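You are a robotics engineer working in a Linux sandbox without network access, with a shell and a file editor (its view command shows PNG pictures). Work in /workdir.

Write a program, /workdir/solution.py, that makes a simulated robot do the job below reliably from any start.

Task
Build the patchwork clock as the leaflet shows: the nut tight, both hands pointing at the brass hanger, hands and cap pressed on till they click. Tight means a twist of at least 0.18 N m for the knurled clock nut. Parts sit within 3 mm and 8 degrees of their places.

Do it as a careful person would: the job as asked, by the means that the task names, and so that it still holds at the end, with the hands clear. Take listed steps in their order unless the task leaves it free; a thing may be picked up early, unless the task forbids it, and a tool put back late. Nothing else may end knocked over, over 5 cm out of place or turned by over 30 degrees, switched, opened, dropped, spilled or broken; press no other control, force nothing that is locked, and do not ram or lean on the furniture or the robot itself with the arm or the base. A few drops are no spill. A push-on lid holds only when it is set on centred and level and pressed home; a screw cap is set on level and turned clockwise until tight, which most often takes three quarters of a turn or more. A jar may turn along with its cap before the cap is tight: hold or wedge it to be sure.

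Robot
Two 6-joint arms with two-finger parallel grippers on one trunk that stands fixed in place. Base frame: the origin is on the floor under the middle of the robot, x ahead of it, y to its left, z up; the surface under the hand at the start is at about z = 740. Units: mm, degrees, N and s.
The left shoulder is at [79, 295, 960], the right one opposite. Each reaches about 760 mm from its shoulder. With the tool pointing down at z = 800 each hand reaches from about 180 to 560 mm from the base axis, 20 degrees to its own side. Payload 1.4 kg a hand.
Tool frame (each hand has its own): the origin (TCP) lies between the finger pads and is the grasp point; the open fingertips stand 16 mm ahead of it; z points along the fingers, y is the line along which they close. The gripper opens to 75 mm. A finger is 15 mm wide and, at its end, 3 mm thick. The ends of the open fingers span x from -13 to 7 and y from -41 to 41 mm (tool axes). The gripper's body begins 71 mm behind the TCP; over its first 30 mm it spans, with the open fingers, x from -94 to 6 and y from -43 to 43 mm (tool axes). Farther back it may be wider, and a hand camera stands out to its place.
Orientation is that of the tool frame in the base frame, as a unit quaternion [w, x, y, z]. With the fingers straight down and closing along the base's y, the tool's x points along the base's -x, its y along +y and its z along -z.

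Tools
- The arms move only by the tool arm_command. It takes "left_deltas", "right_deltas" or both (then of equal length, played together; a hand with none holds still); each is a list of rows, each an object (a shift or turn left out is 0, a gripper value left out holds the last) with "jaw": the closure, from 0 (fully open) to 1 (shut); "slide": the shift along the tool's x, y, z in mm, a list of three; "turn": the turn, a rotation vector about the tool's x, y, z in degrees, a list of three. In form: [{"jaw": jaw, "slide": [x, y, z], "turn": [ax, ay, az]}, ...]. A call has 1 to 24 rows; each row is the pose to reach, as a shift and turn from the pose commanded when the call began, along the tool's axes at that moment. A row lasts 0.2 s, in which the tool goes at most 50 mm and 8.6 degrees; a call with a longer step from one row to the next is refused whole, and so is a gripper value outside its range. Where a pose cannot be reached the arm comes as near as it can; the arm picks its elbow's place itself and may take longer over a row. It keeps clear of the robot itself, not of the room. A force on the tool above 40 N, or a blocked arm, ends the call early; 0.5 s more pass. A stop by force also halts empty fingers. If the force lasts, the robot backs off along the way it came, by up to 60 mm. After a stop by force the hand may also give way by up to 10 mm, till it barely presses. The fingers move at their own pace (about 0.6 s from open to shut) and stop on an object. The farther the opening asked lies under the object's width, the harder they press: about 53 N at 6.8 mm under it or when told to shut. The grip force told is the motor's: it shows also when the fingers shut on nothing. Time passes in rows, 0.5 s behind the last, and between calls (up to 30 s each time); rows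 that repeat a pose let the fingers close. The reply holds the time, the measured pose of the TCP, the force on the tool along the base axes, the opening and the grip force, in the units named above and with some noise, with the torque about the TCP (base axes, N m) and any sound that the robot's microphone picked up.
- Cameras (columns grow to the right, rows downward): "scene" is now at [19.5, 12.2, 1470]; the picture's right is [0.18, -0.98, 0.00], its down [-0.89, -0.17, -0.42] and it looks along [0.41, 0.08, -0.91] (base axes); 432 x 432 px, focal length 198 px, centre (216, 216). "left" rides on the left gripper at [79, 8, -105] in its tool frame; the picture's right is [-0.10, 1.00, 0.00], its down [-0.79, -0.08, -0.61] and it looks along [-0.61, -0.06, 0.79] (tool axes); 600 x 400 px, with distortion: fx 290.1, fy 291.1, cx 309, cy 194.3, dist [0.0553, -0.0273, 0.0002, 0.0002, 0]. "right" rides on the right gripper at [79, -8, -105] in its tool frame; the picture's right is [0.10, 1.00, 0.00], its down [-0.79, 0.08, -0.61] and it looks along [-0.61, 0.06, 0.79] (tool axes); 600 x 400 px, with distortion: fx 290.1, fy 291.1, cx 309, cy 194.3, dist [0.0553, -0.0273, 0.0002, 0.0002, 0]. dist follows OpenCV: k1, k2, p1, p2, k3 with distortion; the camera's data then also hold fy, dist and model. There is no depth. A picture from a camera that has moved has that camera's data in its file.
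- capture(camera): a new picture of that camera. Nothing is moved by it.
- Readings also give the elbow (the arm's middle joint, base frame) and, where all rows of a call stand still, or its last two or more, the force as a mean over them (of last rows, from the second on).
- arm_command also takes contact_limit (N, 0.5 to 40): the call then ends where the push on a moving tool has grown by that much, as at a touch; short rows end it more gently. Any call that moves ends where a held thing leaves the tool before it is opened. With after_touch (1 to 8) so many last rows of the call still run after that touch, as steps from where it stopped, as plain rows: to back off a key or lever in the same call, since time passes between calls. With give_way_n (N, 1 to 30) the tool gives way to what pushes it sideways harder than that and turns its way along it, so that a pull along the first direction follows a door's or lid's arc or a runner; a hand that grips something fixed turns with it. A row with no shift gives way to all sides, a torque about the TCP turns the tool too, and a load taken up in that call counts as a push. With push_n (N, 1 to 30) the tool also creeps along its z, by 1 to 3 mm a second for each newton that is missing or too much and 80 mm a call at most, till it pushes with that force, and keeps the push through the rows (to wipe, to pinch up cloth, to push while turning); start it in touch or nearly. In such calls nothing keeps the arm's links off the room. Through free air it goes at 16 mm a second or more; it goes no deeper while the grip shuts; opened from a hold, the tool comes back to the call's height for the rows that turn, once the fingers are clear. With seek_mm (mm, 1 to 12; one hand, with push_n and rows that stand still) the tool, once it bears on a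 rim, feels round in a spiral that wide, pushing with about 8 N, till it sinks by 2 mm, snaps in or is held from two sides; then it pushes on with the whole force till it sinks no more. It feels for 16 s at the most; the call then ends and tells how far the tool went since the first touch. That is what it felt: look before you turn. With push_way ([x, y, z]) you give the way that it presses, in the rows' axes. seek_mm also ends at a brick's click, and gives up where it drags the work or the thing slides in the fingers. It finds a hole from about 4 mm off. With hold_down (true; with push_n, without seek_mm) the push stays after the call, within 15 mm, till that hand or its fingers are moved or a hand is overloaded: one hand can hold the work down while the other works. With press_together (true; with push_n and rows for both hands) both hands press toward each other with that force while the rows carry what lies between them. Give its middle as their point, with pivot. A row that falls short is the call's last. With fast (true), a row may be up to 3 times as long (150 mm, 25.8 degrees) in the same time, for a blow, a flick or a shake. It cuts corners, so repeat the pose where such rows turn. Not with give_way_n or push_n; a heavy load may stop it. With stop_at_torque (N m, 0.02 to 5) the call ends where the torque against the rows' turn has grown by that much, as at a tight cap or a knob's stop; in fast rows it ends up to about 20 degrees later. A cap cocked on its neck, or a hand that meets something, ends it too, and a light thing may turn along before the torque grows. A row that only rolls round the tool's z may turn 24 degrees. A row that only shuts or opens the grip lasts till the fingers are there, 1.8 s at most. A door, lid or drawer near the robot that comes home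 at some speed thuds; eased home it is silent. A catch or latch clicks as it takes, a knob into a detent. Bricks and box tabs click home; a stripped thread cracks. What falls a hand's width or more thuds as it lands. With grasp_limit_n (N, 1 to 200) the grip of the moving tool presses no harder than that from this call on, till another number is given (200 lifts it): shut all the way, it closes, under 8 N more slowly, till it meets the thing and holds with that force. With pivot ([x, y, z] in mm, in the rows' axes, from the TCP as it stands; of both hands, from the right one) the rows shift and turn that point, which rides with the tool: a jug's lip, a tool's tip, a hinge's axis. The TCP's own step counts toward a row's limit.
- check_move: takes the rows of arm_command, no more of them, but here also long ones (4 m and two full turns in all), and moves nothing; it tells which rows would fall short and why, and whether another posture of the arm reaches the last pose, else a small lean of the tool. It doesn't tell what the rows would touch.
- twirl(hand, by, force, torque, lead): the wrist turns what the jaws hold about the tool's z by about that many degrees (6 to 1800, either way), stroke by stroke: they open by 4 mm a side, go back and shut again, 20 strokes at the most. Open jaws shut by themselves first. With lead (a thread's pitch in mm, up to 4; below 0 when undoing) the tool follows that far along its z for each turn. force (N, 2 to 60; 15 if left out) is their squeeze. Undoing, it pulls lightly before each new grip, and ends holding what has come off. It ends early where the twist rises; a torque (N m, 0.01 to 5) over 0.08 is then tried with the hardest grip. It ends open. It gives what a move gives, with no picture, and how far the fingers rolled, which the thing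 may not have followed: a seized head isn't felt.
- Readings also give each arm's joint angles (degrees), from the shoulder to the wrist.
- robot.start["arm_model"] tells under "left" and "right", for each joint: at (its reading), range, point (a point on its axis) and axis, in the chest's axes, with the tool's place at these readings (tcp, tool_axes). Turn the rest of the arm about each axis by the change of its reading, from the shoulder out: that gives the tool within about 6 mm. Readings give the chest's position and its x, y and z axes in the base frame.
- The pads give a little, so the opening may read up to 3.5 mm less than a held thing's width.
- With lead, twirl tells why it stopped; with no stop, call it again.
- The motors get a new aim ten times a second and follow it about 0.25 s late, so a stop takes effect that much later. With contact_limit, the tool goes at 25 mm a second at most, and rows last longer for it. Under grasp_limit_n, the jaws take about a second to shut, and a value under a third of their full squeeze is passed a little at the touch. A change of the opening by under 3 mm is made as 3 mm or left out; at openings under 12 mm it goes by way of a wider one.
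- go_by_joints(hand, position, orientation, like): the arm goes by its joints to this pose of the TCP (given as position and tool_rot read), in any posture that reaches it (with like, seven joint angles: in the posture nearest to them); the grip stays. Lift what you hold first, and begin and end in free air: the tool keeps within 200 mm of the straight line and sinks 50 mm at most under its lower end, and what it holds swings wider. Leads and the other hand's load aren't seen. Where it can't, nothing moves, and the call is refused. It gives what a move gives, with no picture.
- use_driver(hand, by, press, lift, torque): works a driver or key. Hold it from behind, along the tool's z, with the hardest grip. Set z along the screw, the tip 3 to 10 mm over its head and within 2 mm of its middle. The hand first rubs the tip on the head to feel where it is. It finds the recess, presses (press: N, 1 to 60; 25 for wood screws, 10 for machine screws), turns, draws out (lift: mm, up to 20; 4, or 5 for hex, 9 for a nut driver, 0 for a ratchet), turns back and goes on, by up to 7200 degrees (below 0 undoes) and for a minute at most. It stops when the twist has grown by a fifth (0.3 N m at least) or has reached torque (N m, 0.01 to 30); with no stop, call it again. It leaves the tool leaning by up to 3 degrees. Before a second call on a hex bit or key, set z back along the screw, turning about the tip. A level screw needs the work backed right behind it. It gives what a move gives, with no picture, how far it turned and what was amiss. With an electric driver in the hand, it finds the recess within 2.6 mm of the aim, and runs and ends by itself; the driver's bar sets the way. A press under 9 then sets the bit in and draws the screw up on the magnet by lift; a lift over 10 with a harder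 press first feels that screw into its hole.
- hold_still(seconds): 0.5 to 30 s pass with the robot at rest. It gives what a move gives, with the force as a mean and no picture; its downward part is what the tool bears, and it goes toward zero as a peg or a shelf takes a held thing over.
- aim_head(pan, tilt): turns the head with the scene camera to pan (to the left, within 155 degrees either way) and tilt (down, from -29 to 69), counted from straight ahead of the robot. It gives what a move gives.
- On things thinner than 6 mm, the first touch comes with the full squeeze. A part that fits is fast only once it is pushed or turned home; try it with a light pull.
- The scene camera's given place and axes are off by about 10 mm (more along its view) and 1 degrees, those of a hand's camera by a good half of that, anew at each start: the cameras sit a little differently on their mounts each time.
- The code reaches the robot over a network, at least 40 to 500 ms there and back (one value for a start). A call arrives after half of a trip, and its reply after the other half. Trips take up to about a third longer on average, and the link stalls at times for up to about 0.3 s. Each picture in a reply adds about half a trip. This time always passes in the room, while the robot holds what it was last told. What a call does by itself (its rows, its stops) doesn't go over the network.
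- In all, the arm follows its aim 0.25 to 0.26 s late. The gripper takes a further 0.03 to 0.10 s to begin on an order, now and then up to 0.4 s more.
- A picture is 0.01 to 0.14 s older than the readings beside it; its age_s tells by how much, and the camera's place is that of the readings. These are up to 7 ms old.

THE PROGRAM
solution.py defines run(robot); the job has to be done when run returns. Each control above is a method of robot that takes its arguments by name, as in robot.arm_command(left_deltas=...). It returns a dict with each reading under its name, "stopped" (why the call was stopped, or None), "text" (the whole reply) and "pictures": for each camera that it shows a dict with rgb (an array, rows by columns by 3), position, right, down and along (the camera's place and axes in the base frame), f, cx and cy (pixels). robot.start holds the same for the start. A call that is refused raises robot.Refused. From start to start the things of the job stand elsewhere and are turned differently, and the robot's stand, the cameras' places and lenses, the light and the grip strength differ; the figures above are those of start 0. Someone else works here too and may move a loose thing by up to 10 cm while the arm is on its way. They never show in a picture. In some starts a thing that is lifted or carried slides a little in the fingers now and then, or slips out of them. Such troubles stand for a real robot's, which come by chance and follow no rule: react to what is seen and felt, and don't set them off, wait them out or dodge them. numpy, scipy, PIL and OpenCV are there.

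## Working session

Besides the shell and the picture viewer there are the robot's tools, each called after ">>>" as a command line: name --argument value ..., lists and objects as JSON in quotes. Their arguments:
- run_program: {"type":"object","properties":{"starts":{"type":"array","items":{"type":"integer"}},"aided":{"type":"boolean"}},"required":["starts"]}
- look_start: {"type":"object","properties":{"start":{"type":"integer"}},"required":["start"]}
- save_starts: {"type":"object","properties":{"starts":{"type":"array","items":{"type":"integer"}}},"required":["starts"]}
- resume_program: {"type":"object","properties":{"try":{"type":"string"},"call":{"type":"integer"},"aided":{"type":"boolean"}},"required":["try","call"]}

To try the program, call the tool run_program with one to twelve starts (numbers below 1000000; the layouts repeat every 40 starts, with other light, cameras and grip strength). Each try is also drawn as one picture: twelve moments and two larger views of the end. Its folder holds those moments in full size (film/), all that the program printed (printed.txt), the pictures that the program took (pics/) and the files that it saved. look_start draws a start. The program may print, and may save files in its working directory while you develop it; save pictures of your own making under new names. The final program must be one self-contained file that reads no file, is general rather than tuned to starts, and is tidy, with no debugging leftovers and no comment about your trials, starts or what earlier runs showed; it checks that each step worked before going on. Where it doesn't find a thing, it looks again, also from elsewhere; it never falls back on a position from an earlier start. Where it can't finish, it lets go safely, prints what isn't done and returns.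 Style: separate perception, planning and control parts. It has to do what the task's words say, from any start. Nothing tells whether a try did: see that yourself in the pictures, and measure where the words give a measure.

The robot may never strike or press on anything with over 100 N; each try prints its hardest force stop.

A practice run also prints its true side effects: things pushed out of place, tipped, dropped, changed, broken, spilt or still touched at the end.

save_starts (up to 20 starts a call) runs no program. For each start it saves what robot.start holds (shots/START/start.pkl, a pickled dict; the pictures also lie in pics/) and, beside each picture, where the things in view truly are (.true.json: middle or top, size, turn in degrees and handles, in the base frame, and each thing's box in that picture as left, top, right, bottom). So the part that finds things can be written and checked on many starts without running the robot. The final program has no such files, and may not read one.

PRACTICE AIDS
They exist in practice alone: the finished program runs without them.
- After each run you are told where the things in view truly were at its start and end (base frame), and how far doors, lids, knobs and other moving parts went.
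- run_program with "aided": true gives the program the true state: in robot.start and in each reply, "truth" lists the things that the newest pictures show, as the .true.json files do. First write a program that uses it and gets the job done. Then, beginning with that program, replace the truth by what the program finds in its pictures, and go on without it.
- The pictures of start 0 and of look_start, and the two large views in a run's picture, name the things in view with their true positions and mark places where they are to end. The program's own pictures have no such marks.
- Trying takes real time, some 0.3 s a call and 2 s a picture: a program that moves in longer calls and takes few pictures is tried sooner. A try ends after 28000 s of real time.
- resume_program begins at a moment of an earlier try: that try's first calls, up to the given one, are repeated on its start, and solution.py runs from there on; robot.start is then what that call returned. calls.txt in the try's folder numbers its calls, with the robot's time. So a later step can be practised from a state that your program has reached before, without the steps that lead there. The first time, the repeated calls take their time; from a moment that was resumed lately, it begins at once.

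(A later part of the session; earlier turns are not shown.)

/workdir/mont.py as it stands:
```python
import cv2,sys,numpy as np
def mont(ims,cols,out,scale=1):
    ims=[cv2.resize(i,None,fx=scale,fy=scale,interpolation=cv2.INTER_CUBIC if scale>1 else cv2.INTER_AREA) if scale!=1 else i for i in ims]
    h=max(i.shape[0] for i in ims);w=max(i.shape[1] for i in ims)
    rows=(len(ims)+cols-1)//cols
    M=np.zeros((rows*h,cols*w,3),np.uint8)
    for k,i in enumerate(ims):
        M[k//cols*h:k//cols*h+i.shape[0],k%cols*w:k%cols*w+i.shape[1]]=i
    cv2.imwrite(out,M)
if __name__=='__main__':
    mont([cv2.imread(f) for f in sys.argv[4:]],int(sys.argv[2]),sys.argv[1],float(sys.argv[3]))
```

```bash
cd /workdir && sed -n 1,420p src/f_task.py
```

```text
# ======================================================================== the job


class Hold:
    """A part in the fingers: its pose on the tool, and how surely its height there is known."""

    def __init__(self, arm, part, grip, pose, height_spread):
        self.arm, self.part, self.kind, self.grip = arm, part, part.kind, grip
        self.pose = self.expected = pose
        self.height_spread, self.width, self.agreement = height_spread, arm.opening, 0.0

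    @property
    def is_empty(self):
        return self.arm.opening < 0.55 * self.width

    @property
    def where(self):
        return self.arm.tool @ self.pose

    def tool_for(self, pose):
        return pose @ self.pose.inverse()

    def correct_height(self, error):
        """Takes a height found by touch. The camera can only have erred along its line of sight."""
        sight = self.pose.p - self.arm.mount.p
        self.pose = self.expected = self.pose.shifted(sight * error / (self.arm.tool.R[2] @ sight))
        self.height_spread = 0.25

    def fit(self, view, behind, start, spread, reaches):
        start = view.tool @ start
        closing, up = view.tool.R[:, 1], start.R[:, 2]
        axes = nearest_rotation(np.column_stack([np.cross(closing, up), closing, up]))
        return fit_part(view, self.kind, start, spread, behind, reaches, axes)

    def measure(self, view, behind=()):
        """Refits the part in the fingers, allowing for its having slid; behind: solids that may hide some of it."""
        def merit(slid):                # a part slides up or down far more readily than sideways
            return slid.agreement - 0.025 * flat_distance(slid.pose.p, view.tool(self.pose.p))

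        spin = 0.1 if self.kind.is_round else 4
        fits = [self.fit(view, behind, self.expected @ level_pose([0, 0, 0], yaw),
                         [1.5, 0.6, self.height_spread, 0.7, 1.5, spin], (4, 3, 2))
                for yaw in ((0, -9, 9) if self.kind.is_hand else [0])]
        fit = max(fits, key=lambda f: f.points * f.agreement * (1.2 if f is fits[0] else 1))
        if fit.agreement < max(0.8 * self.agreement, 0.5):
            shifts = [[-5, 0, 0], [5, 0, 0], *np.outer([-8, -4, 0, 4], view.tool.R[2])]
            slid = max((self.fit(view, behind, self.pose.shifted(shift), [1.5, 0.6, 3, 2, 8, 2 * spin], (9, 5, 3, 2))
                        for shift in shifts), key=merit)
            if merit(slid) > fit.agreement + 0.1:
                fit, self.expected, self.height_spread = slid, view.tool.inverse() @ slid.pose, 1.5
        if fit.agreement < 0.35:
            raise Trouble(f"the {self.kind.name} does not show in the fingers")
        self.pose, self.agreement = view.tool.inverse() @ fit.pose, max(fit.agreement, 0.9 * self.agreement)


class Builder:
    """Builds the clock step by step, checking each step in the hand cameras' pictures."""

    NUT_PRESS = 14.0                    # N; pressed down so hard, the plate does not turn along with the nut
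    NUT_TWIST = 0.3                     # N m, well over what counts as tight
    GRIPPED_PUSH = 28                   # N; about here a part slides in the fingers
    STEEP_ARC = 220.0                   # mm; nearer to its base, a shoulder drags along what a finger comes down on
    HAND_SKEW = 8.0                     # degrees by which a hand may miss the hanger
    TURNS = 9                           # the most that are spent on one part
    LANDINGS = 4                        # how often a part is brought down on its seat before it is gripped anew

    def __init__(self, robot):
        self.arms = [Arm(robot, side) for side in ("left", "right")]
        self.scene = Scene()
        self.hold = None
        self.haven = None               # where the held part can be put back
        self.last_seen = None           # where to begin looking for a part that has gone missing
        self.in_doubt = False           # whether the hands must be freed and the plate looked over before going on

    @property
    def heard_click(self):
        """Whether something has clicked since the last part went fast."""
        return any(word in arm.sounds for arm in self.arms for word in ("snap", "click"))

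    def forget_sounds(self):
        for arm in self.arms:
            arm.sounds = ""

    def note_fast(self, kind):
        self.scene.fast.add(kind)
        self.forget_sounds()

    # ---------------------------------------------------------------- moving about

    def travel(self, arm, tool, opening=None):
        load = [filled(self.hold.pose(s), 3) for s in self.hold.kind.solids] if self.hold else []
        if not arm.in_step:
            arm.get_in_step()
        path = air_path(self.scene, arm, tool, load)
        arm.follow(path, jaw=None if opening is None else 1 - opening / FULL_OPENING)
        if np.linalg.norm(arm.tool.p - arm.kin.forward(path[-1]).p) > 17:
            arm.get_in_step()
            raise Trouble(f"something is in the way of the {arm.side} arm")

    def park(self, arm):
        home = arm.kin.mirroring(PARKED)
        if np.linalg.norm(arm.tool.p - home.p) > 25:
            self.travel(arm, home, FULL_OPENING)

    def use(self, arm):
        for other in self.arms:
            if other is not arm:
                self.park(other)
                other.in_step = False       # a stop of one arm resets the other's command too

    # ---------------------------------------------------------------- finding things

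    def look_from(self, arm, tools):
        """Pictures from those of the poses that the arm gets to."""
        views = []
        for tool in tools:
            try:
                self.use(arm)
                self.travel(arm, tool, FULL_OPENING)
                views.append(arm.look())
            except Trouble as trouble:
                print(f"{trouble}; doing without that picture")
        return views

    def sweep(self, arm, shift=0.0):
        """Pictures of this arm's half of the table, from its lookouts or from a little inboard and below them."""
        return self.look_from(arm, [arm.kin.mirroring(q).shifted([0, arm.kin.sign * shift, -shift]) for q in LOOKOUTS])

    def take_stock(self):
        """Looks over the table, calibrates both arms on the plate and lists the parts."""
        scene, views = self.scene, {}
        self.withdraw()
        for arm in self.arms:
            views[arm] = self.sweep(arm)
            if not views[arm]:
                raise Trouble(f"the {arm.side} arm can't look over the table")
            arm.white = np.median([table_colour(view.raw) for view in views[arm]], axis=0)
            arm.mount = fit_fingers(sorted(views[arm], key=lambda view: view.tool.R[2, 2])[:4], arm.mount)
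            views[arm] = [View(v.picture, v.reading, v.tool, arm.mount, v.opening, arm.white) for v in views[arm]]
        for _ in range(3):
            if self.calibrate(views):
                break
            views = {arm: self.sweep(arm, 35) for arm in self.arms}
        else:
            raise Trouble("the plate is nowhere to be seen")
        views = [view for arm in self.arms for view in views[arm]]
        scene.tape, scene.spread = find_tape(views), scene.plate(cylinder(PLATE_RADIUS, 0, 0, 12))
        self.list_parts(views, KINDS)

    def calibrate(self, views):
        """Finds the plate in each arm's pictures and adds more of it; tells whether these agree on the arms' errors.

        The arm that looks first also looks last, so that it shows if the plate is moved in between.
        """
        scene, shots, sightings = self.scene, [], []
        found = [find_plate(view, [450, 0], 320) for arm in self.arms for view in views[arm]]
        if not any(found):
            return False
        scene.plate = max(filter(None, found), key=lambda fit: fit.points).pose
        for arm in self.arms[::-1]:
            poses = view_poses(scene, arm, scene.level_plate.p, (260, 330, 400, 470), 25)
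            shots += [(arm, tool) for tool in varied(poses, 6, lambda tool, q: q * [2, 1, 1, 1, 1.5, 0.5])]
        for arm, tool in shots + shots[2:3]:
            views[arm] += self.look_from(arm, [tool])
        for arm, view in ((arm, view) for arm in self.arms for view in views[arm]):
            fit = find_plate(view, scene.plate.p, 130)
            if fit and fit.agreement > 0.6 and fit.visible > 0.5:
                fit.pose = nearest_hour(fit.pose, scene.plate.yaw)
                sightings.append((arm, view, fit))
        models, plate, agreeing = calibrate(self.arms, sightings)
        if (len(agreeing) < len(sightings) - 1 or any((abs(kin.offsets) > 7 * kin.OFFSET_SPREADS).any() for kin in models)
                or any(sum(arm is seen_by for seen_by, _, _ in agreeing) < 4 for arm in self.arms)
                or any(view is views[self.arms[-1]][-1] for _, view, _ in set(sightings) - set(agreeing))):
            return False
        hanger = sum(hanger_votes(view, fit.pose) for _, view, fit in agreeing).argmax()
        scene.plate = plate @ Pose(R=PETAL_SEATS[hanger].R)
        for arm, kin in zip(self.arms, models):
            arm.kin = kin
            for view in views[arm]:
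                view.place(kin.forward(view.reading + kin.offsets), arm.mount)
        return True

    def list_parts(self, views, kinds):
        """Adds the surest sightings of these kinds to the loose parts; doubtful ones get a closer look first."""
        scene, doubts = self.scene, dict.fromkeys(kinds, 0)

        def behind(kind):
            return scene.plate_solids() + scene.decoys(kind)

        def is_new(seen):
            return scene.missing(seen.kind) and all(flat_distance(seen.pose.p, part.pose.p) > 20 for part in scene.loose)

        for sighting in filter(is_new, gather_sightings(views, kinds, scene.level_plate, behind)):
            kind, candidates = sighting.kind, [sighting]
            if not sighting.is_sure and doubts[kind] < 3:
                doubts[kind] += 1
                closer = self.look_around(sighting.pose.p)
                candidates = gather_sightings(views + closer, [kind], scene.level_plate, behind)
            for seen in filter(is_new, candidates):
                if seen.is_sure:
                    scene.loose.append(Part(kind, seen.pose))
                    scene.spread = np.vstack([scene.spread, seen.pose.p])

    def look_around(self, target, count=3):
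        """Pictures of a place from several sides."""
        for arm in sorted(self.arms, key=lambda arm: flat_distance(arm.kin.base, target)):
            for distances in ((270, 340, 430), (400, 460, 520)):
                poses = view_poses(self.scene, arm, target, distances, 30)
                if len(poses) > 3:
                    return self.look_from(arm, varied(poses, count, lambda tool, q: unit(tool(arm.mount.p) - target)))
        return []

    def inspect(self, kind, place):
        """Looks closely around a place for missing parts of a kind, however they lie."""
        scene, views = self.scene, self.look_around(place)
        for pose in find_strays(views, kind, scene.alike(kind), scene.plate)[:scene.missing(kind)]:
            pose = right_side_up(views, kind, pose, UP if self.last_seen is None else self.last_seen.R[:, 2])
            if pose.tilt < 20 and pose(kind.middle)[2] < TABLE_HEIGHT + kind.height / 2 + 3.5:
                pose = level_pose([*pose.p[:2], TABLE_HEIGHT], pose.yaw)
            seats = [seat for seat in scene.free_seats(kind) if np.linalg.norm(scene.plate(seat.p) - pose.p) < 7
                     and self.shows_seated(self.plate_sightings(views), kind, seat)]
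            if seats:
                scene.built.append((kind, seats[0]))
            else:
                scene.loose.append(Part(kind, pose))
        self.list_parts(views, [kind])

    def search(self, kind):
        """Finds the missing parts of a kind: where something was last lost, on the plate, or anywhere else."""
        scene = self.scene
        for place in (self.last_seen, scene.level_plate):
            if scene.missing(kind) and place is not None:
                self.inspect(kind, np.array([*place.p[:2], TABLE_HEIGHT + 15]))
        self.last_seen, views = None, []
        for shift, arm in itertools.product((35, 0), self.arms):
            if scene.missing(kind):
                fresh = self.sweep(arm, shift)
                views += fresh
                self.list_parts(views, [kind])
                for pose in find_strays(fresh, kind, scene.alike(kind), scene.plate)[:3]:
                    if scene.missing(kind):
                        self.inspect(kind, pose.p)
        if scene.missing(kind):
            self.uncover(kind)
        if not any(part.kind is kind for part in scene.loose) and scene.free_seats(kind):
            raise Trouble(f"the {kind.name} is nowhere to be seen")

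    def uncover(self, kind):
        """Slides the plate off its place, and looks there for a part that may have lain under it."""
        scene = self.scene
        suspect = Part(kind, level_pose([*scene.plate.p[:2], TABLE_HEIGHT], 0))
        scene.loose.append(suspect)
        try:
            for _ in range(8):
                if not self.make_room():
                    break
        finally:
            scene.loose.remove(suspect)
        self.inspect(kind, suspect.pose.p)

    def review_plate(self):
        """Finds the plate anew and strikes off the parts that no longer sit on it."""
        scene = self.scene
        for _ in range(2):
            views = self.look_around(scene.level_plate.p)
            plate = plate_in_views(views, scene.plate, scene.built)
            if plate is None:
                continue
            before, scene.plate = scene.plate, plate
            if flat_distance(before.p, scene.plate.p) < 30:
                sightings = self.plate_sightings(views)
                for kind, seat in scene.doubtful():
                    if sightings and not self.shows_seated(sightings, kind, seat) and kind not in scene.fast:
                        scene.built.remove((kind, seat))
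                        scene.skews.pop(kind, None)
                return
        raise Trouble("the plate is nowhere to be seen")

    def plate_sightings(self, views):
        """The pictures that show the plate, each with the plate's pose as seen in it."""
        scene = self.scene
        fits = [refit_plate(view, scene.level_plate, scene.built) for view in views]
        return [(view, fit.pose) for view, fit in zip(views, fits) if fit.agreement > 0.5]

    def shows_seated(self, sightings, kind, seat):
        """Whether a sighting shows a part on its seat; for a petal, half of them must. Notes how well a hand points."""
        scene, count, skews = self.scene, 0, []
        slack = 0 if kind.is_petal or kind in scene.fast else (FREE_DROPS[kind] - seat.p[2]) / 2
        for view, plate in sightings:
            pose = plate @ seat.raised(slack)
            count += shows_in_pose(view, kind, pose, scene.screens(plate, kind, pose, view.camera.p))
            skew = blade_skew(view, kind, pose) if kind.is_hand else None
            if skew is not None:
                skews.append(skew)
        if skews:
            scene.skews[kind] = float(np.median(skews))
        return count >= max(kind.is_petal * len(sightings) / 2, 1)

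    def check_seat(self, arm, kind, seat):
        """Makes sure, from above a part that the arm has just left, that it sits in its place."""
        view = arm.look()
        self.scene.skews.pop(kind, None)
        self.sight_plate(view)
        if not self.shows_seated([(view, self.scene.plate)], kind, seat) and kind not in self.scene.fast:
            raise Trouble(f"the {kind.name} does not seem to sit in its place")

    def sight_part(self, arm, part):
        """Finds a part from the pose in which the arm hovers over it."""
        view, known, decoys = arm.look(), part.pose, self.scene.decoys(part.kind)
        self.last_seen = known
        if part.on_table:
            fits = find_parts(view, part.kind, TABLE_HEIGHT, lambda p: flat_distance(p, known.p) < 130, decoys)
            fits = [fit for fit in fits if all(flat_distance(fit.pose.p, other.pose.p) > 20
                                               for other in self.scene.loose if other is not part)]
            if not fits and not part.kind.is_petal:         # it may not stand out from the shadow around it
                fit = fit_part(view, part.kind, known, [6, 6, 0.1, 0.3, 0.3, 3], (), (10, 6, 3, 2))
                fits = [fit] if fit.agreement > 0.55 and fit.visible > 0.45 else []
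        else:
            fit = fit_part(view, part.kind, known, [6, 6, 2, 5, 5, 6], (), (10, 6, 3, 2))
            fits = [fit] if fit.agreement > 0.35 else []
        if not fits:
            self.scene.loose.remove(part)
            raise Moved(f"the {part.kind.name} is no longer there")
        pose = min(fits, key=lambda fit: flat_distance(fit.pose.p, known.p)).pose
        if not part.on_table:
            part.pose, change = pose, known.step_to(pose)
            if np.linalg.norm(change[:3]) > 8 or np.linalg.norm(change[3:]) > 10:
                raise Moved(f"the {part.kind.name} has moved")
            return pose
        part.pose = level_pose([*pose.p[:2], TABLE_HEIGHT], known.yaw if part.kind.is_round else pose.yaw)
        if shows_slot(view, part.kind, part.kind.overturned(pose)) > 0.5:
            part.pose = part.kind.overturned(part.pose)
            raise Moved(f"the {part.kind.name} lies upside down")
        if flat_distance(pose.p, known.p) > 15 or abs(wrap(part.pose.yaw - known.yaw)) > 8:
            raise Moved(f"the {part.kind.name} has moved")
        return Pose(pose.p, part.pose.R)

    def sight_plate(self, view, near=False):
        """Refits the plate as this arm sees it now."""
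        scene = self.scene
        others = self.hold.kind.at(view.tool @ self.hold.pose) if self.hold else []
        fits = []
        if near:
            fits.append(fit_plate(view, scene.plate, [2, 2, 1.5, 0.3, 0.3, 0.5], scene.built, others, (5, 3, 2)))
        if not fits or fits[0].agreement < 0.7:
            fits.append(refit_plate(view, scene.level_plate, scene.built, others))
        fit = max(fits, key=lambda fit: fit.agreement)
        if fit.agreement < 0.5 or fit.points < 40:
            raise Trouble("the plate is not where it was")
        scene.plate = fit.pose

    def observe(self, near=True):
        """One picture for both the held part and the plate."""
        hold, view = self.hold, self.hold.arm.look()
        self.sight_plate(view, near)
        hold.measure(view, self.scene.screens(self.scene.plate, hold.kind, hold.where, view.camera.p))

    # ---------------------------------------------------------------- taking up and setting down

    def straddle(self, arm, kind, pose, grip):
        """Lands the open fingertips on the table, centred on a small part, and gives that part's pose."""
        for _ in range(3):
            goal = (pose @ grip.tool).raised(-grip.tips)(FINGERTIP)
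            arm.poise(FINGERTIP, goal, (1.0, 5.0), 0.7)
            arm.sink(FINGERTIP, goal[2] - 4)
            view = arm.look()
            table = arm.tool(np.vstack(finger_points(PAD_OUTLINE, arm.opening)))[:, 2].min()
            start = Pose(view.on_plane(view.project(pose.p), table)[0], pose.R)
            fit = fit_part(view, kind, start, [2, 2, 0.1, 0.3, 0.3, 0.1], (), (5, 3, 2))
            pose = fit.pose if fit.agreement > 0.45 else start
            miss = arm.tool.inverse()((pose @ grip.tool).raised(-grip.tips)(FINGERTIP))
            if abs(miss[0]) < 1.2:
                break
        return pose

    def pick(self, part, stance):
        arm, grip, kind = stance.arm, stance.grip, part.kind
        part.pose = stance.pose             # a round part counts as turned the way it is gripped
        self.use(arm)
        self.travel(arm, stance.hover, grip.opening)
        pose = self.sight_part(arm, part)
        tool = pose @ grip.tool
        away = UP - tool.R[:, 1] * tool.R[2, 1]
        rise = np.vstack(kind.at(pose))[:, 2].max() + 6 - tool(PAD_OUTLINE)[:, 2].min()
        arm.line(tool.shifted(away * max(rise, kind.height + 4)), 7)
        spread = [3, 3, kind.depth_spread, 0.3, 0.3, 0.1 if kind.is_round else 3]
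        fit = fit_part(arm.look(), kind, pose, spread, self.scene.decoys(kind), (8, 4, 2))
        if fit.visible > 0.5:
            if fit.agreement < (0.45 if part.on_table else 0.25):
                raise Moved(f"the {kind.name} has moved")
            pose = fit.pose
        tool = pose @ grip.tool
        arm.line(tool.shifted(6 * away), 3)
        self.scene.loose.remove(part)
        by_touch = part.on_table and not kind.is_petal
        if by_touch and grip.tips and flat_distance(pose.p, arm.kin.base) < self.STEEP_ARC:
            arm.line(tool.raised(-2.5), 2, free=False)
        elif by_touch:
            pose = self.straddle(arm, kind, pose, grip)
        elif grip.exact:
            arm.poise(FINGERTIP, tool(FINGERTIP), (-1.0, 1.0), 1.0)
        else:
            arm.poise(FINGERTIP, tool(FINGERTIP), (-1.2, 2.2), 1.5)
        arm.squeeze(20 if kind.is_petal or kind is MEDALLION else 200)
        least, most = (grip.span - 5, grip.span + 2) if grip.exact else (max(grip.span - 22, 3), grip.span + 12)
        if not least < arm.opening < most:
            raise Trouble(f"the fingers missed the {kind.name}")
        held = arm.tool.inverse() @ pose
        held.p[1] = grip.tool.inverse().p[1]
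        self.hold = Hold(arm, part, grip, held, 0.25 if by_touch else 1.0)
        if fit.visible > 0.8 and part.on_table and not by_touch:
            self.hold.measure(arm.look(), self.scene.decoys(kind))
            self.hold.expected = self.hold.pose
        arm.rise(24, 1)

    def release(self, gap=8.0):
        hold, self.hold = self.hold, None
        self.last_seen = hold.where
```

```bash
cd /workdir && sed -n 420,900p src/f_task.py
```

```text
        self.last_seen = hold.where
        hold.arm.relax()
        hold.arm.open(hold.width + gap)
        hold.arm.rise(HOVER)

    def set_down(self, pose, blindly=False):
        """Puts the held part on the table. Unless it was seen to sit well in the fingers, it must be found anew."""
        hold, arm = self.hold, self.hold.arm
        self.travel(arm, hold.tool_for(pose.raised(24)))
        if not blindly:
            hold.measure(arm.look())
        arm.line(hold.tool_for(pose.raised(5 if blindly else 3)))
        arm.sink(hold.pose.p, pose.p[2] - 5)
        if not blindly:
            self.scene.loose.append(Part(hold.kind, level_pose([*hold.where.p[:2], TABLE_HEIGHT], hold.where.yaw)))
        self.release(12)

    def pull_in(self, part):
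        """Draws a part that lies too far out to be gripped toward an arm. It has to be found anew after that."""
        pull, planned = plan_pull(self.scene, self.arms, part), part.pose
        if pull is None:
            self.last_seen = part.pose
            self.scene.loose.remove(part)
            raise Trouble(f"the {part.kind.name} is out of reach")
        arm, tool, shift = pull
        self.scene.pulls.append(tool)
        self.use(arm)
        self.travel(arm, tool.shifted(0.5 * shift + 35 * UP), 0)
        tool = tool.shifted(self.sight_part(arm, part).p - planned.p)
        self.scene.loose.remove(part)
        self.last_seen = part.pose.shifted(shift)
        arm.line(tool.raised(16))
        arm.sink(FINGERTIP, tool(FINGERTIP)[2] - 2)
        arm.wipe(FINGERTIP, shift, 4.0)
        arm.rise(HOVER)

    # ---------------------------------------------------------------- fitting parts

    def feel_for(self, search, point, mouth, depth, strokes):
        """Slides a point of the held part to and fro on a rim; tells whether it sank into the mouth beside it.

        mouth: where on the plate that seems to be; depth: how far the part can sink there.
        """
        hold, arm, scene = self.hold, self.hold.arm, self.scene
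        push, corrections = (5.5, (0, 1.5)) if hold.kind.is_petal else (7.5, (-1, 1))

        def offset():
            return scene.plate.inverse()(hold.where(point)) - mouth

        search.start = None
        for count in range(strokes + 1):
            if count:
                handy = scene.plate.R.T @ np.cross(UP, hold.where(point) - arm.kin.base)
                shift = search.next_stroke(offset(), unit(handy))
                arm.drag(hold.pose(point), scene.plate.R[:, :2] @ shift, search.pull)
            arm.wiggle(hold.pose(point), push)
            if offset()[2] + arm.YIELD * push < -0.7 * depth - 0.5:
                return True
            if hold.kind.is_petal:
                self.observe()
            else:
                self.sight_plate(arm.look(), near=True)
            if not -0.5 * depth < offset()[2] < 4:
                return offset()[2] < 0
            if not count:
                hold.correct_height(np.clip(-offset()[2], *corrections))
        return False

    def fit_petal(self, seat, stance):
        """Lands the held petal a little to the side of its neighbours, and feels for its rib from there."""
        hold, arm, scene = self.hold, self.hold.arm, self.scene
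        held_seat = scene.level_plate.inverse() @ stance.pose
        slot = np.array([-6.8 if held_seat.tilt > 1 else 3.7, 0, 0])
        depth = RIB_HEIGHT - held_seat(slot)[2]
        mouth, search = held_seat.raised(depth), Search(0.4, 2.0)
        neighbours = [other for _, other in scene.built if flat_distance(other.p, seat.p) < 30]
        aim = target = mouth.shifted(sum((seat.p - other.p) / 20 + 2.5 * seat.R[:, 0] for other in neighbours))
        self.travel(arm, hold.tool_for((scene.plate @ aim).raised(18)))
        for _ in range(self.LANDINGS):
            self.observe(near=False)
            arm.line(hold.tool_for(scene.plate @ aim.raised(2.5)), 4, free=False)
            arm.sink(hold.pose(slot), scene.plate(mouth(slot))[2] - 4)
            if self.feel_for(search, slot, mouth(slot), depth, 5):
                break
            miss = scene.plate.inverse()(hold.where(slot)) - target(slot)
            if miss[2] > 4:
                aim = aim.shifted(-0.6 * miss * [1, 1, 0])
            else:
                aim, target = (pose.shifted((mouth.p - target.p) / 2) for pose in (aim, target))
            arm.rise(14)
        else:
            raise Trouble(f"the {hold.kind.name} does not go onto its rib")
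        self.release(6)
        scene.built.append((hold.kind, seat))
        self.check_seat(arm, hold.kind, seat)

    def aim_at_shaft(self, stance):
        """Brings the held part to just over the tip of the shaft."""
        hold, arm, scene = self.hold, self.hold.arm, self.scene
        turn = scene.level_plate.R.T @ stance.pose.R
        self.travel(arm, hold.tool_for(scene.plate @ Pose(UP * (SHAFT_HEIGHT + 17), turn)))
        self.observe(near=False)
        for height in (9, 3):
            arm.line(hold.tool_for(scene.plate @ Pose(UP * (SHAFT_HEIGHT + height), turn)), 3, free=height > 5)
            self.observe()

    def thread_on(self):
        """Takes the held part down over each step of the shaft that its hole fits; tells whether it got to the end."""
        kind = self.hold.kind
        clearances = {top: kind.hole - radius for radius, top in SHAFT_STEPS if radius < kind.hole}
        for _ in range(len(clearances) + 2):
            rest = self.lower(centring=self.height_held() > min(clearances) - 1)
            level = min([*clearances, FREE_DROPS[kind]], key=lambda level: abs(level - rest))
            if level not in clearances:
                self.sight_plate(self.hold.arm.look())
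                aside = flat_distance(self.hold.where.p, self.scene.plate(UP * rest))
                return self.height_held() < level + 3 and aside < 3.5
            play = min((clearance for top, clearance in clearances.items() if top > level), default=None)
            if not self.feel_for(Search(max(clearances[level], 0.35), 1.8, play), np.zeros(3), UP * level, 3.0, 10):
                break
        return False

    def lower(self, centring):
        """Takes the held part down along the shaft until it rests on something; gives its height over the plate."""
        hold, plate = self.hold, self.scene.plate
        while True:
            here = plate.inverse()(hold.where.p)
            shift = -6 * UP - centring * here * [1, 1, 0]
            hold.arm.line(hold.arm.tool.shifted(plate.R @ shift), 1.6, free=False)
            if self.height_held() > here[2] - 1.5:
                return self.height_held()

    def bring_down(self, stance):
        """Takes the held part down the shaft as far as it goes by itself, and points a hand at the hanger."""
        hold, arm = self.hold, self.hold.arm
        for _ in range(self.LANDINGS):
            self.aim_at_shaft(stance)
            if self.thread_on() or self.heard_click:
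                break
            arm.rise(SHAFT_HEIGHT + 12 - self.height_held())
        else:
            raise Trouble(f"the {hold.kind.name} does not go down the shaft")
        for _ in range(3 * hold.kind.is_hand):
            skew = wrap(hold.where.yaw - self.scene.plate.yaw)
            if abs(skew) < 2 or self.heard_click:
                break
            arm.twist(hold.pose.p, -skew, 2)
            self.sight_plate(arm.look(), near=True)

    def fit_on_shaft(self, seat, stance):
        hold, arm, kind = self.hold, self.hold.arm, self.hold.kind
        self.forget_sounds()
        try:
            self.bring_down(stance)
        except Trouble:
            if not self.heard_click:
                raise
            arm.get_in_step()
        if kind is NUT:
            arm.twist(hold.pose.p, -40, 8)
        elif kind is not MEDALLION and self.push_till_click(arm, hold.pose.p, self.GRIPPED_PUSH):
            self.note_fast(kind)
        self.release()
        self.scene.built.append((kind, seat))
        self.check_seat(arm, kind, seat)

    def push_till_click(self, arm, point, most):
        """Presses a point of the tool down harder and harder, up to so many N; tells whether something clicked."""
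        try:
            for force in range(8, most + 1, 5):
                if not self.heard_click:
                    arm.press(point, -force * UP)
            arm.let_up(point)
        except Stopped:
            arm.get_in_step()
        return self.heard_click

    def press_on(self, kind):
        """Presses a part that sits on the shaft home with both fingertips."""
        scene = self.scene
        stance = plan_press(scene, self.arms, kind)
        if stance is None:
            raise Trouble(f"the {kind.name} is out of reach")
        arm, start = stance.arm, scene.level_plate.inverse() @ stance.tool
        tips = stance.tool.inverse()(stance.pose(UP * kind.height))
        self.use(arm)
        self.travel(arm, (scene.plate @ start).raised(HOVER), stance.grip.span)
        self.sight_plate(arm.look())
        for height in (22, 8):
            arm.line((scene.plate @ start).raised(height), 3)
            self.sight_plate(arm.look(), near=True)
            arm.poise(tips, scene.plate(start(tips)), (height - 3, height + 3), 0.8)
        arm.sink(tips, scene.plate(start(tips))[2] - 2)
        clicked = self.push_till_click(arm, tips, HARDEST_PUSH)
        arm.rise(HOVER)
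        if not clicked:
            raise Trouble(f"the {kind.name} does not click")
        self.note_fast(kind)
        arm.open(32)
        self.check_seat(arm, kind, SEATS[kind][0])

    def reach_down(self, stance, opening):
        """Takes the open fingers down to a stance at the shaft."""
        arm, scene = stance.arm, self.scene
        on_plate = scene.level_plate.inverse() @ stance.tool
        self.use(arm)
        self.travel(arm, (scene.plate @ on_plate).raised(HOVER + 8), opening)
        self.sight_plate(arm.look())
        arm.line((scene.plate @ on_plate).raised(2), 4)

    def grip_on_shaft(self, stance, force):
        """Centres the open fingers on the shaft and shuts them; gives the gripped thing's middle on the tool."""
        arm, scene = stance.arm, self.scene
        self.sight_plate(arm.look(), near=True)
        place = scene.plate(UP * (stance.pose.p[2] - FACE_HEIGHT))
        arm.poise(stance.grip.tool.inverse().p, place, (-1.2, 1.0), 2.0)
        arm.squeeze(force)
        if abs(arm.opening - stance.grip.span + 1.2) > 3:
            raise Trouble("the fingers missed their hold at the shaft")
        return arm.tool.inverse()(place) * [1, 0, 1]

    @staticmethod
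    def let_go(arm, opening, height=HOVER):
        arm.relax()
        arm.open(opening)
        arm.rise(height)

    def set_hand(self, kind):
        """Turns a hand that sits loosely on the shaft until it points at the hanger."""
        scene, seat = self.scene, SEATS[kind][0]
        found = seat_stances(scene, self.arms, kind, seat @ level_pose(UP, scene.skews[kind]))
        if not found:
            raise Trouble(f"the {kind.name} is out of reach")
        arm = found[0].arm
        self.reach_down(found[0], 32)
        middle = self.grip_on_shaft(found[0], 200)
        arm.twist(middle, -scene.skews[kind], 2)
        self.let_go(arm, 32)
        self.check_seat(arm, kind, seat)

    def snug_up(self, arm, middle):
        """Turns the gripped nut on by a few degrees at a time; tells whether it resists as a tight one does."""
        arm.press(middle, -self.NUT_PRESS * UP)
        for _ in range(5):
            if arm.kin.margin(arm.q) < 8:
                break
            arm.twist(middle, -7, self.NUT_PRESS)
            if arm.twist_felt > self.NUT_TWIST:
                return arm.opening > 2 * NUT.radius - 4.5
        return False

    def tighten(self):
        """Turns the nut stroke by stroke, pressing the plate onto the table, until it is tight."""
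        scene = self.scene
        stance, stroke = plan_strokes(scene, self.arms)
        if stance is None:
            raise Trouble("the nut is out of reach")
        arm, start = stance.arm, stance.tool
        self.reach_down(stance, 40)
        for _ in range(3000 // stroke):
            middle = self.grip_on_shaft(stance, 200)
            arm.press(middle, -self.NUT_PRESS * UP)
            try:
                arm.twist(middle, -stroke, self.NUT_PRESS, stop_at_torque=0.2)
            except Stopped:
                arm.get_in_step()
                if self.snug_up(arm, middle):
                    break
            arm.relax()
            arm.open(40)
            start = start.shifted(scene.plate(UP * NUT_GRIP_HEIGHT) - start(middle))
            arm.twist(middle, (bearing(start.R[:, 1]) - bearing(arm.tool.R[:, 1]) + 60) % 360 - 60, end=start)
        else:
            raise Trouble("the nut does not go tight")
        self.note_fast(NUT)
        self.let_go(arm, 40)

    def slide_plate(self, place):
        """Takes the plate by its middle and slides it over the table."""
        scene = self.scene
        stance = plan_slide(scene, self.arms, place)
        if stance is None:
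            raise Trouble("the plate is out of reach")
        arm, span = stance.arm, stance.grip.span
        self.reach_down(stance, min(span + 26, FULL_OPENING))
        self.grip_on_shaft(stance, 30)
        held, shift = arm.tool.inverse() @ scene.plate, (place - scene.plate.p) * [1, 1, 0]
        arm.line(arm.tool.shifted(shift + 5 * unit(shift)), 4, free=False)
        scene.plate = arm.tool @ held
        self.let_go(arm, span + 18, HOVER + 8)
        self.review_plate()

    def height_held(self):
        return (self.scene.plate.inverse() @ self.hold.where).p[2]

    def plan(self, kind, seats):
        """The best next carry that the robot's own body is not in the way of; None if there is none."""
        scene = self.scene
        while True:
            plan = plan_carry(scene, self.arms, [part for part in scene.loose if part.kind is kind], seats)
            if plan is None:
                return None
            self.use(plan.start.arm)
            blocked = [s for s in (plan.start, plan.end) if s.cramp
                       and not s.arm.can_reach([s.hover, s.tool.raised(18), s.tool.shifted([-4, 0, -3])], s.grip.opening)]
            if not blocked:
                return plan
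            scene.blocked += blocked

    def carry(self, kind):
        """Takes a part of this kind to its seat, or to a place from which that can be done."""
        if self.scene.missing(kind):
            self.search(kind)
            if not self.scene.free_seats(kind):
                return
        plan = self.plan(kind, self.scene.free_seats(kind))
        if plan:
            self.carry_out(plan)
        else:
            self.pull_in(next(part for part in self.scene.loose if part.kind is kind))

    def carry_out(self, plan):
        self.haven = plan.start.pose if plan.seat else plan.end.pose
        self.scene.setbacks.append(plan.start)
        self.pick(plan.part, plan.start)
        self.scene.setbacks[-1] = plan.end
        if plan.seat is None:
            self.set_down(plan.end.pose, blindly=not plan.part.on_table or plan.end.pose.tilt > 1)
        elif plan.part.kind.is_petal:
            self.fit_petal(plan.seat, plan.end)
        else:
            self.fit_on_shaft(plan.seat, plan.end)
        self.scene.setbacks.pop()

    def make_room(self):
        """Does one thing toward a better place for the plate, if it needs one; tells whether it did."""
        scene = self.scene
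        place, in_the_way = plan_shift(scene, self.arms)
        if place is None:
            return False
        for part in in_the_way:
            plan = plan_righting(scene, part, pick_stances(scene, self.arms, part), [place])
            if plan:
                self.carry_out(plan)
                return True
        self.slide_plate(place)
        return True

    def free_hands(self):
        """Backs both hands out of whatever they were doing; a part still held goes back onto the table."""
        for arm in self.arms:
            if not arm.in_step:
                arm.get_in_step()
            hold = self.hold if self.hold and self.hold.arm is arm else None
            if hold and not hold.is_empty:
                arm.rise(max(FACE_HEIGHT + SHAFT_HEIGHT + 8 - hold.where.p[2], 10) if not hold.kind.is_petal else 15)
                self.set_down(self.haven, blindly=True)
            elif hold:
                self.last_seen, self.hold = hold.where, None
            if arm.tool(FINGERTIP)[2] < FACE_HEIGHT + SHAFT_HEIGHT + 10:
                if arm.opening < FULL_OPENING - 5:
                    arm.open(arm.opening + 6)
                arm.rise(HOVER)

    def work_on(self, kind, turn):
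        """Does the next thing toward finishing a step. A hand can't be turned once it has clicked home."""
        scene = self.scene
        if scene.unfinished()[:1] != [kind]:
            return
        if scene.free_seats(kind):
            if not self.make_room():
                self.carry(kind)
        elif kind is NUT:
            self.tighten()
        elif self.heard_click:
            self.note_fast(kind)
        elif abs(scene.skews.get(kind, 0)) > min(3.5 + 0.5 * turn, self.HAND_SKEW - 1):
            self.set_hand(kind)
        else:
            self.press_on(kind)
        petals_done = kind.is_petal and MEDALLION in scene.unfinished()[:1]
        self.in_doubt = petals_done or (kind.is_hand and not scene.free_seats(kind))    # a finger often hides a blade

    def attempt(self, step, *arguments):
        """Tries a step, after sorting things out if the one before went wrong."""
        try:
            if self.in_doubt:
                self.free_hands()
                self.review_plate()
                self.in_doubt = False
            step(*arguments)
        except Trouble as trouble:
            print(f"{trouble}; trying again")
            self.in_doubt = self.in_doubt or not isinstance(trouble, Moved)

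    def build(self):
        """Finds the parts that have not shown yet, then works on the first unfinished step until all are done."""
        scene, turns = self.scene, dict.fromkeys(KINDS, 0)
        for kind in filter(scene.missing, KINDS):
            self.attempt(self.search, kind)
        while scene.unfinished():
            kind = scene.unfinished()[0]
            turns[kind] += 1
            if turns[kind] > self.TURNS * kind.count:
                raise Trouble(f"there is no headway with the {kind.name}")
            self.attempt(self.work_on, kind, turns[kind])

    def report(self):
        left = [f"fitting the {kind.name}" for kind in self.scene.unfinished()]
        left += [f"pointing the {kind.name}" for kind, skew in self.scene.skews.items() if abs(skew) > self.HAND_SKEW]
        return "not done: " + ", ".join(left) if left else "the clock is built"

    def withdraw(self):
        """Leaves both hands empty and clear of the work."""
        for _ in range(3):
            try:
                self.free_hands()
                for arm in self.arms:
                    self.park(arm)
                return
            except Trouble as trouble:
                print(trouble)


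def run(robot):
    builder = Builder(robot)
    try:
        builder.take_stock()
        builder.build()
    except Trouble as trouble:
        print(f"stopping: {trouble}")
    builder.withdraw()
    print(builder.report())
```

```bash
cd /workdir && cat dev.py | head -120; cat tstock.py; ls runs/049_start29/pics | grep png | head -60 | tr '\n' ' '
```

```text
import glob,pickle,json,sys
_src=''.join(open(f).read() for f in sorted(glob.glob('/workdir/src/*.py')))
exec(compile(_src,'SRC','exec'))
open('/workdir/tmp/SRC.py','w').write(_src)
from mont import mont
np.set_printoptions(precision=2,suppress=True,linewidth=200)
def rundir(run): return sorted(glob.glob(f'/workdir/runs/{run}*'),key=len)[0]
def load(run): return pickle.load(open(glob.glob(f'/workdir/runs/{run}*/log.pkl')[0],'rb'))
def draw(view,items,scale=3):
    im=cv2.resize(np.ascontiguousarray(view.raw[...,::-1]),None,fx=scale,fy=scale,interpolation=cv2.INTER_CUBIC)
    for solids,pose,col in items:
        for s in solids:
            u=(view.project(pose(s))+.5)*scale-.5
            cv2.polylines(im,[cv2.convexHull(np.round(np.clip(u,-9000,9000)*8).astype(np.int32))],True,col,1,cv2.LINE_AA,3)
    return im
def crop(im,view,p,w,h,scale=3):
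    u=(view.project(p)*scale).astype(int);x=int(np.clip(u[0]-w//2,0,im.shape[1]-w));y=int(np.clip(u[1]-h//2,0,im.shape[0]-h));return im[y:y+h,x:x+w]
exec(open('/workdir/harness.py').read())
def replies(run):
    f=open(rundir(run)+'/replies.pkl','rb');out={}
    while True:
        try: n,name,kw,r=pickle.load(f)
        except EOFError: return out
        r['name'],r['kw']=name,kw
        if name=='capture': r={**{k:v for k,v in out[n-1].items() if k.startswith(('left','right'))},**r}
        out[n]=r
def state(run,n): return load_state(open(f'{rundir(run)}/state_{n}.pkl','rb').read())
def view_of(arm,r):
    arm.note(r);p=dict(r['pictures'][arm.side]);p['rgb']=cv2.imdecode(p['rgb'],1)
    return View(p,arm.reading,arm.tool,arm.mount,arm.opening,arm.white)
import os,re as _re
def checkpoints(run): return sorted(int(_re.search(r'\d+',f)[0]) for f in os.listdir(rundir(run)) if f.startswith('state'))
def state_before(run,n): return state(run,max(c for c in checkpoints(run) if c<=n))
from dev import *
from multiprocessing import Pool
import time
def one(f):
    st,caps,(pp,py),parts,T=pickle.load(open(f,'rb'));b=load_state(st);sc=b.scene=Scene();sc.plate=level_pose(pp,py)
    views=[view_of(b.arms[list(r['pictures'])[0]=='right'],r) for n,r in caps[-29:]]
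    t=time.process_time();sc.tape=find_tape(views);sc.spread=sc.plate(cylinder(PLATE_RADIUS,0,0,12));t=time.process_time()-t
    asked=[];b.look_around=lambda p,*a:(asked.append(p[:2].round().tolist()),[])[1]
    b.list_parts(views,KINDS)
    wrong=[(p.kind.name,p.pose.p[:2].round().tolist()) for p in sc.loose if not any(k==p.kind.name and flat_distance(q,p.pose.p)<6 for k,q in parts)]
    lost=[(k,q[:2].round().tolist()) for k,q in parts if not any(k==p.kind.name and flat_distance(q,p.pose.p)<6 for p in sc.loose)]
    pulls=[]
    for p in sc.loose:
        if not pick_stances(sc,b.arms,p):
            r=plan_pull(sc,b.arms,p);pulls.append((p.kind.name,p.pose.p[:2].round().tolist(),r and (r[0].side,r[0].kin.inverse(r[1]).round().tolist(),r[2].round().tolist())))
    return f[10:-4],'tape',sc.tape and (sc.tape.p[:2].round().tolist(),round(sc.tape.yaw,1),round(t,1)),len(sc.loose),'asked',asked,'new',wrong,'lost',lost,'spots',len(sc.free_spots(Part(PETALS[0],Pose()))),'safe',[round(sc.safe_y(a.kin)) for a in b.arms],pulls
if __name__=='__main__':
    for r in Pool(2).imap(one,sorted(glob.glob('tmp/stock_*.pkl'))): print(*r)
000_left.png 000_right.png 000_scene.png 008_left.png 010_left.png 013_left.png 015_left.png 018_left.png 020_left.png 023_left.png 025_left.png 028_left.png 031_left.png 037_right.png 039_right.png 042_right.png 044_right.png 047_right.png 049_right.png 052_right.png 054_right.png 057_right.png 060_right.png 064_right.png 068_right.png 071_right.png 073_right.png 076_right.png 078_right.png 083_left.png 086_left.png 088_left.png 091_left.png 094_left.png 097_left.png 1010_left.png 1026_left.png 1028_left.png 1030_left.png 1033_left.png 1035_left.png 1037_left.png 1039_left.png 103_right.png 1041_left.png 1043_left.png 1045_left.png 1047_left.png 1049_left.png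 1052_left.png 1054_left.png 1056_left.png 1058_left.png 1062_right.png 1064_right.png 1066_right.png 1068_right.png 106_right.png 1070_right.png 1072_right.png 
```

```bash
cd /workdir && cat mont.py; python - <<'E'
import cv2,numpy as np
from mont import mont
ims=[]
for n in (37,39,42,44,47,49,52,54,57):
    im=cv2.imread(f'runs/049_start29/pics/{n:03d}_right.png');cv2.putText(im,str(n),(5,20),0,.7,(0,0,255),2);ims.append(im)
cv2.imwrite('tmp/a.png',np.vstack([np.hstack(ims[i:i+3]) for i in (0,3,6)]))
E
```

```text
import cv2,sys,numpy as np
def mont(ims,cols,out,scale=1):
    ims=[cv2.resize(i,None,fx=scale,fy=scale,interpolation=cv2.INTER_CUBIC if scale>1 else cv2.INTER_AREA) if scale!=1 else i for i in ims]
    h=max(i.shape[0] for i in ims);w=max(i.shape[1] for i in ims)
    rows=(len(ims)+cols-1)//cols
    M=np.zeros((rows*h,cols*w,3),np.uint8)
    for k,i in enumerate(ims):
        M[k//cols*h:k//cols*h+i.shape[0],k%cols*w:k%cols*w+i.shape[1]]=i
    cv2.imwrite(out,M)
if __name__=='__main__':
    mont([cv2.imread(f) for f in sys.argv[4:]],int(sys.argv[2]),sys.argv[1],float(sys.argv[3]))
```

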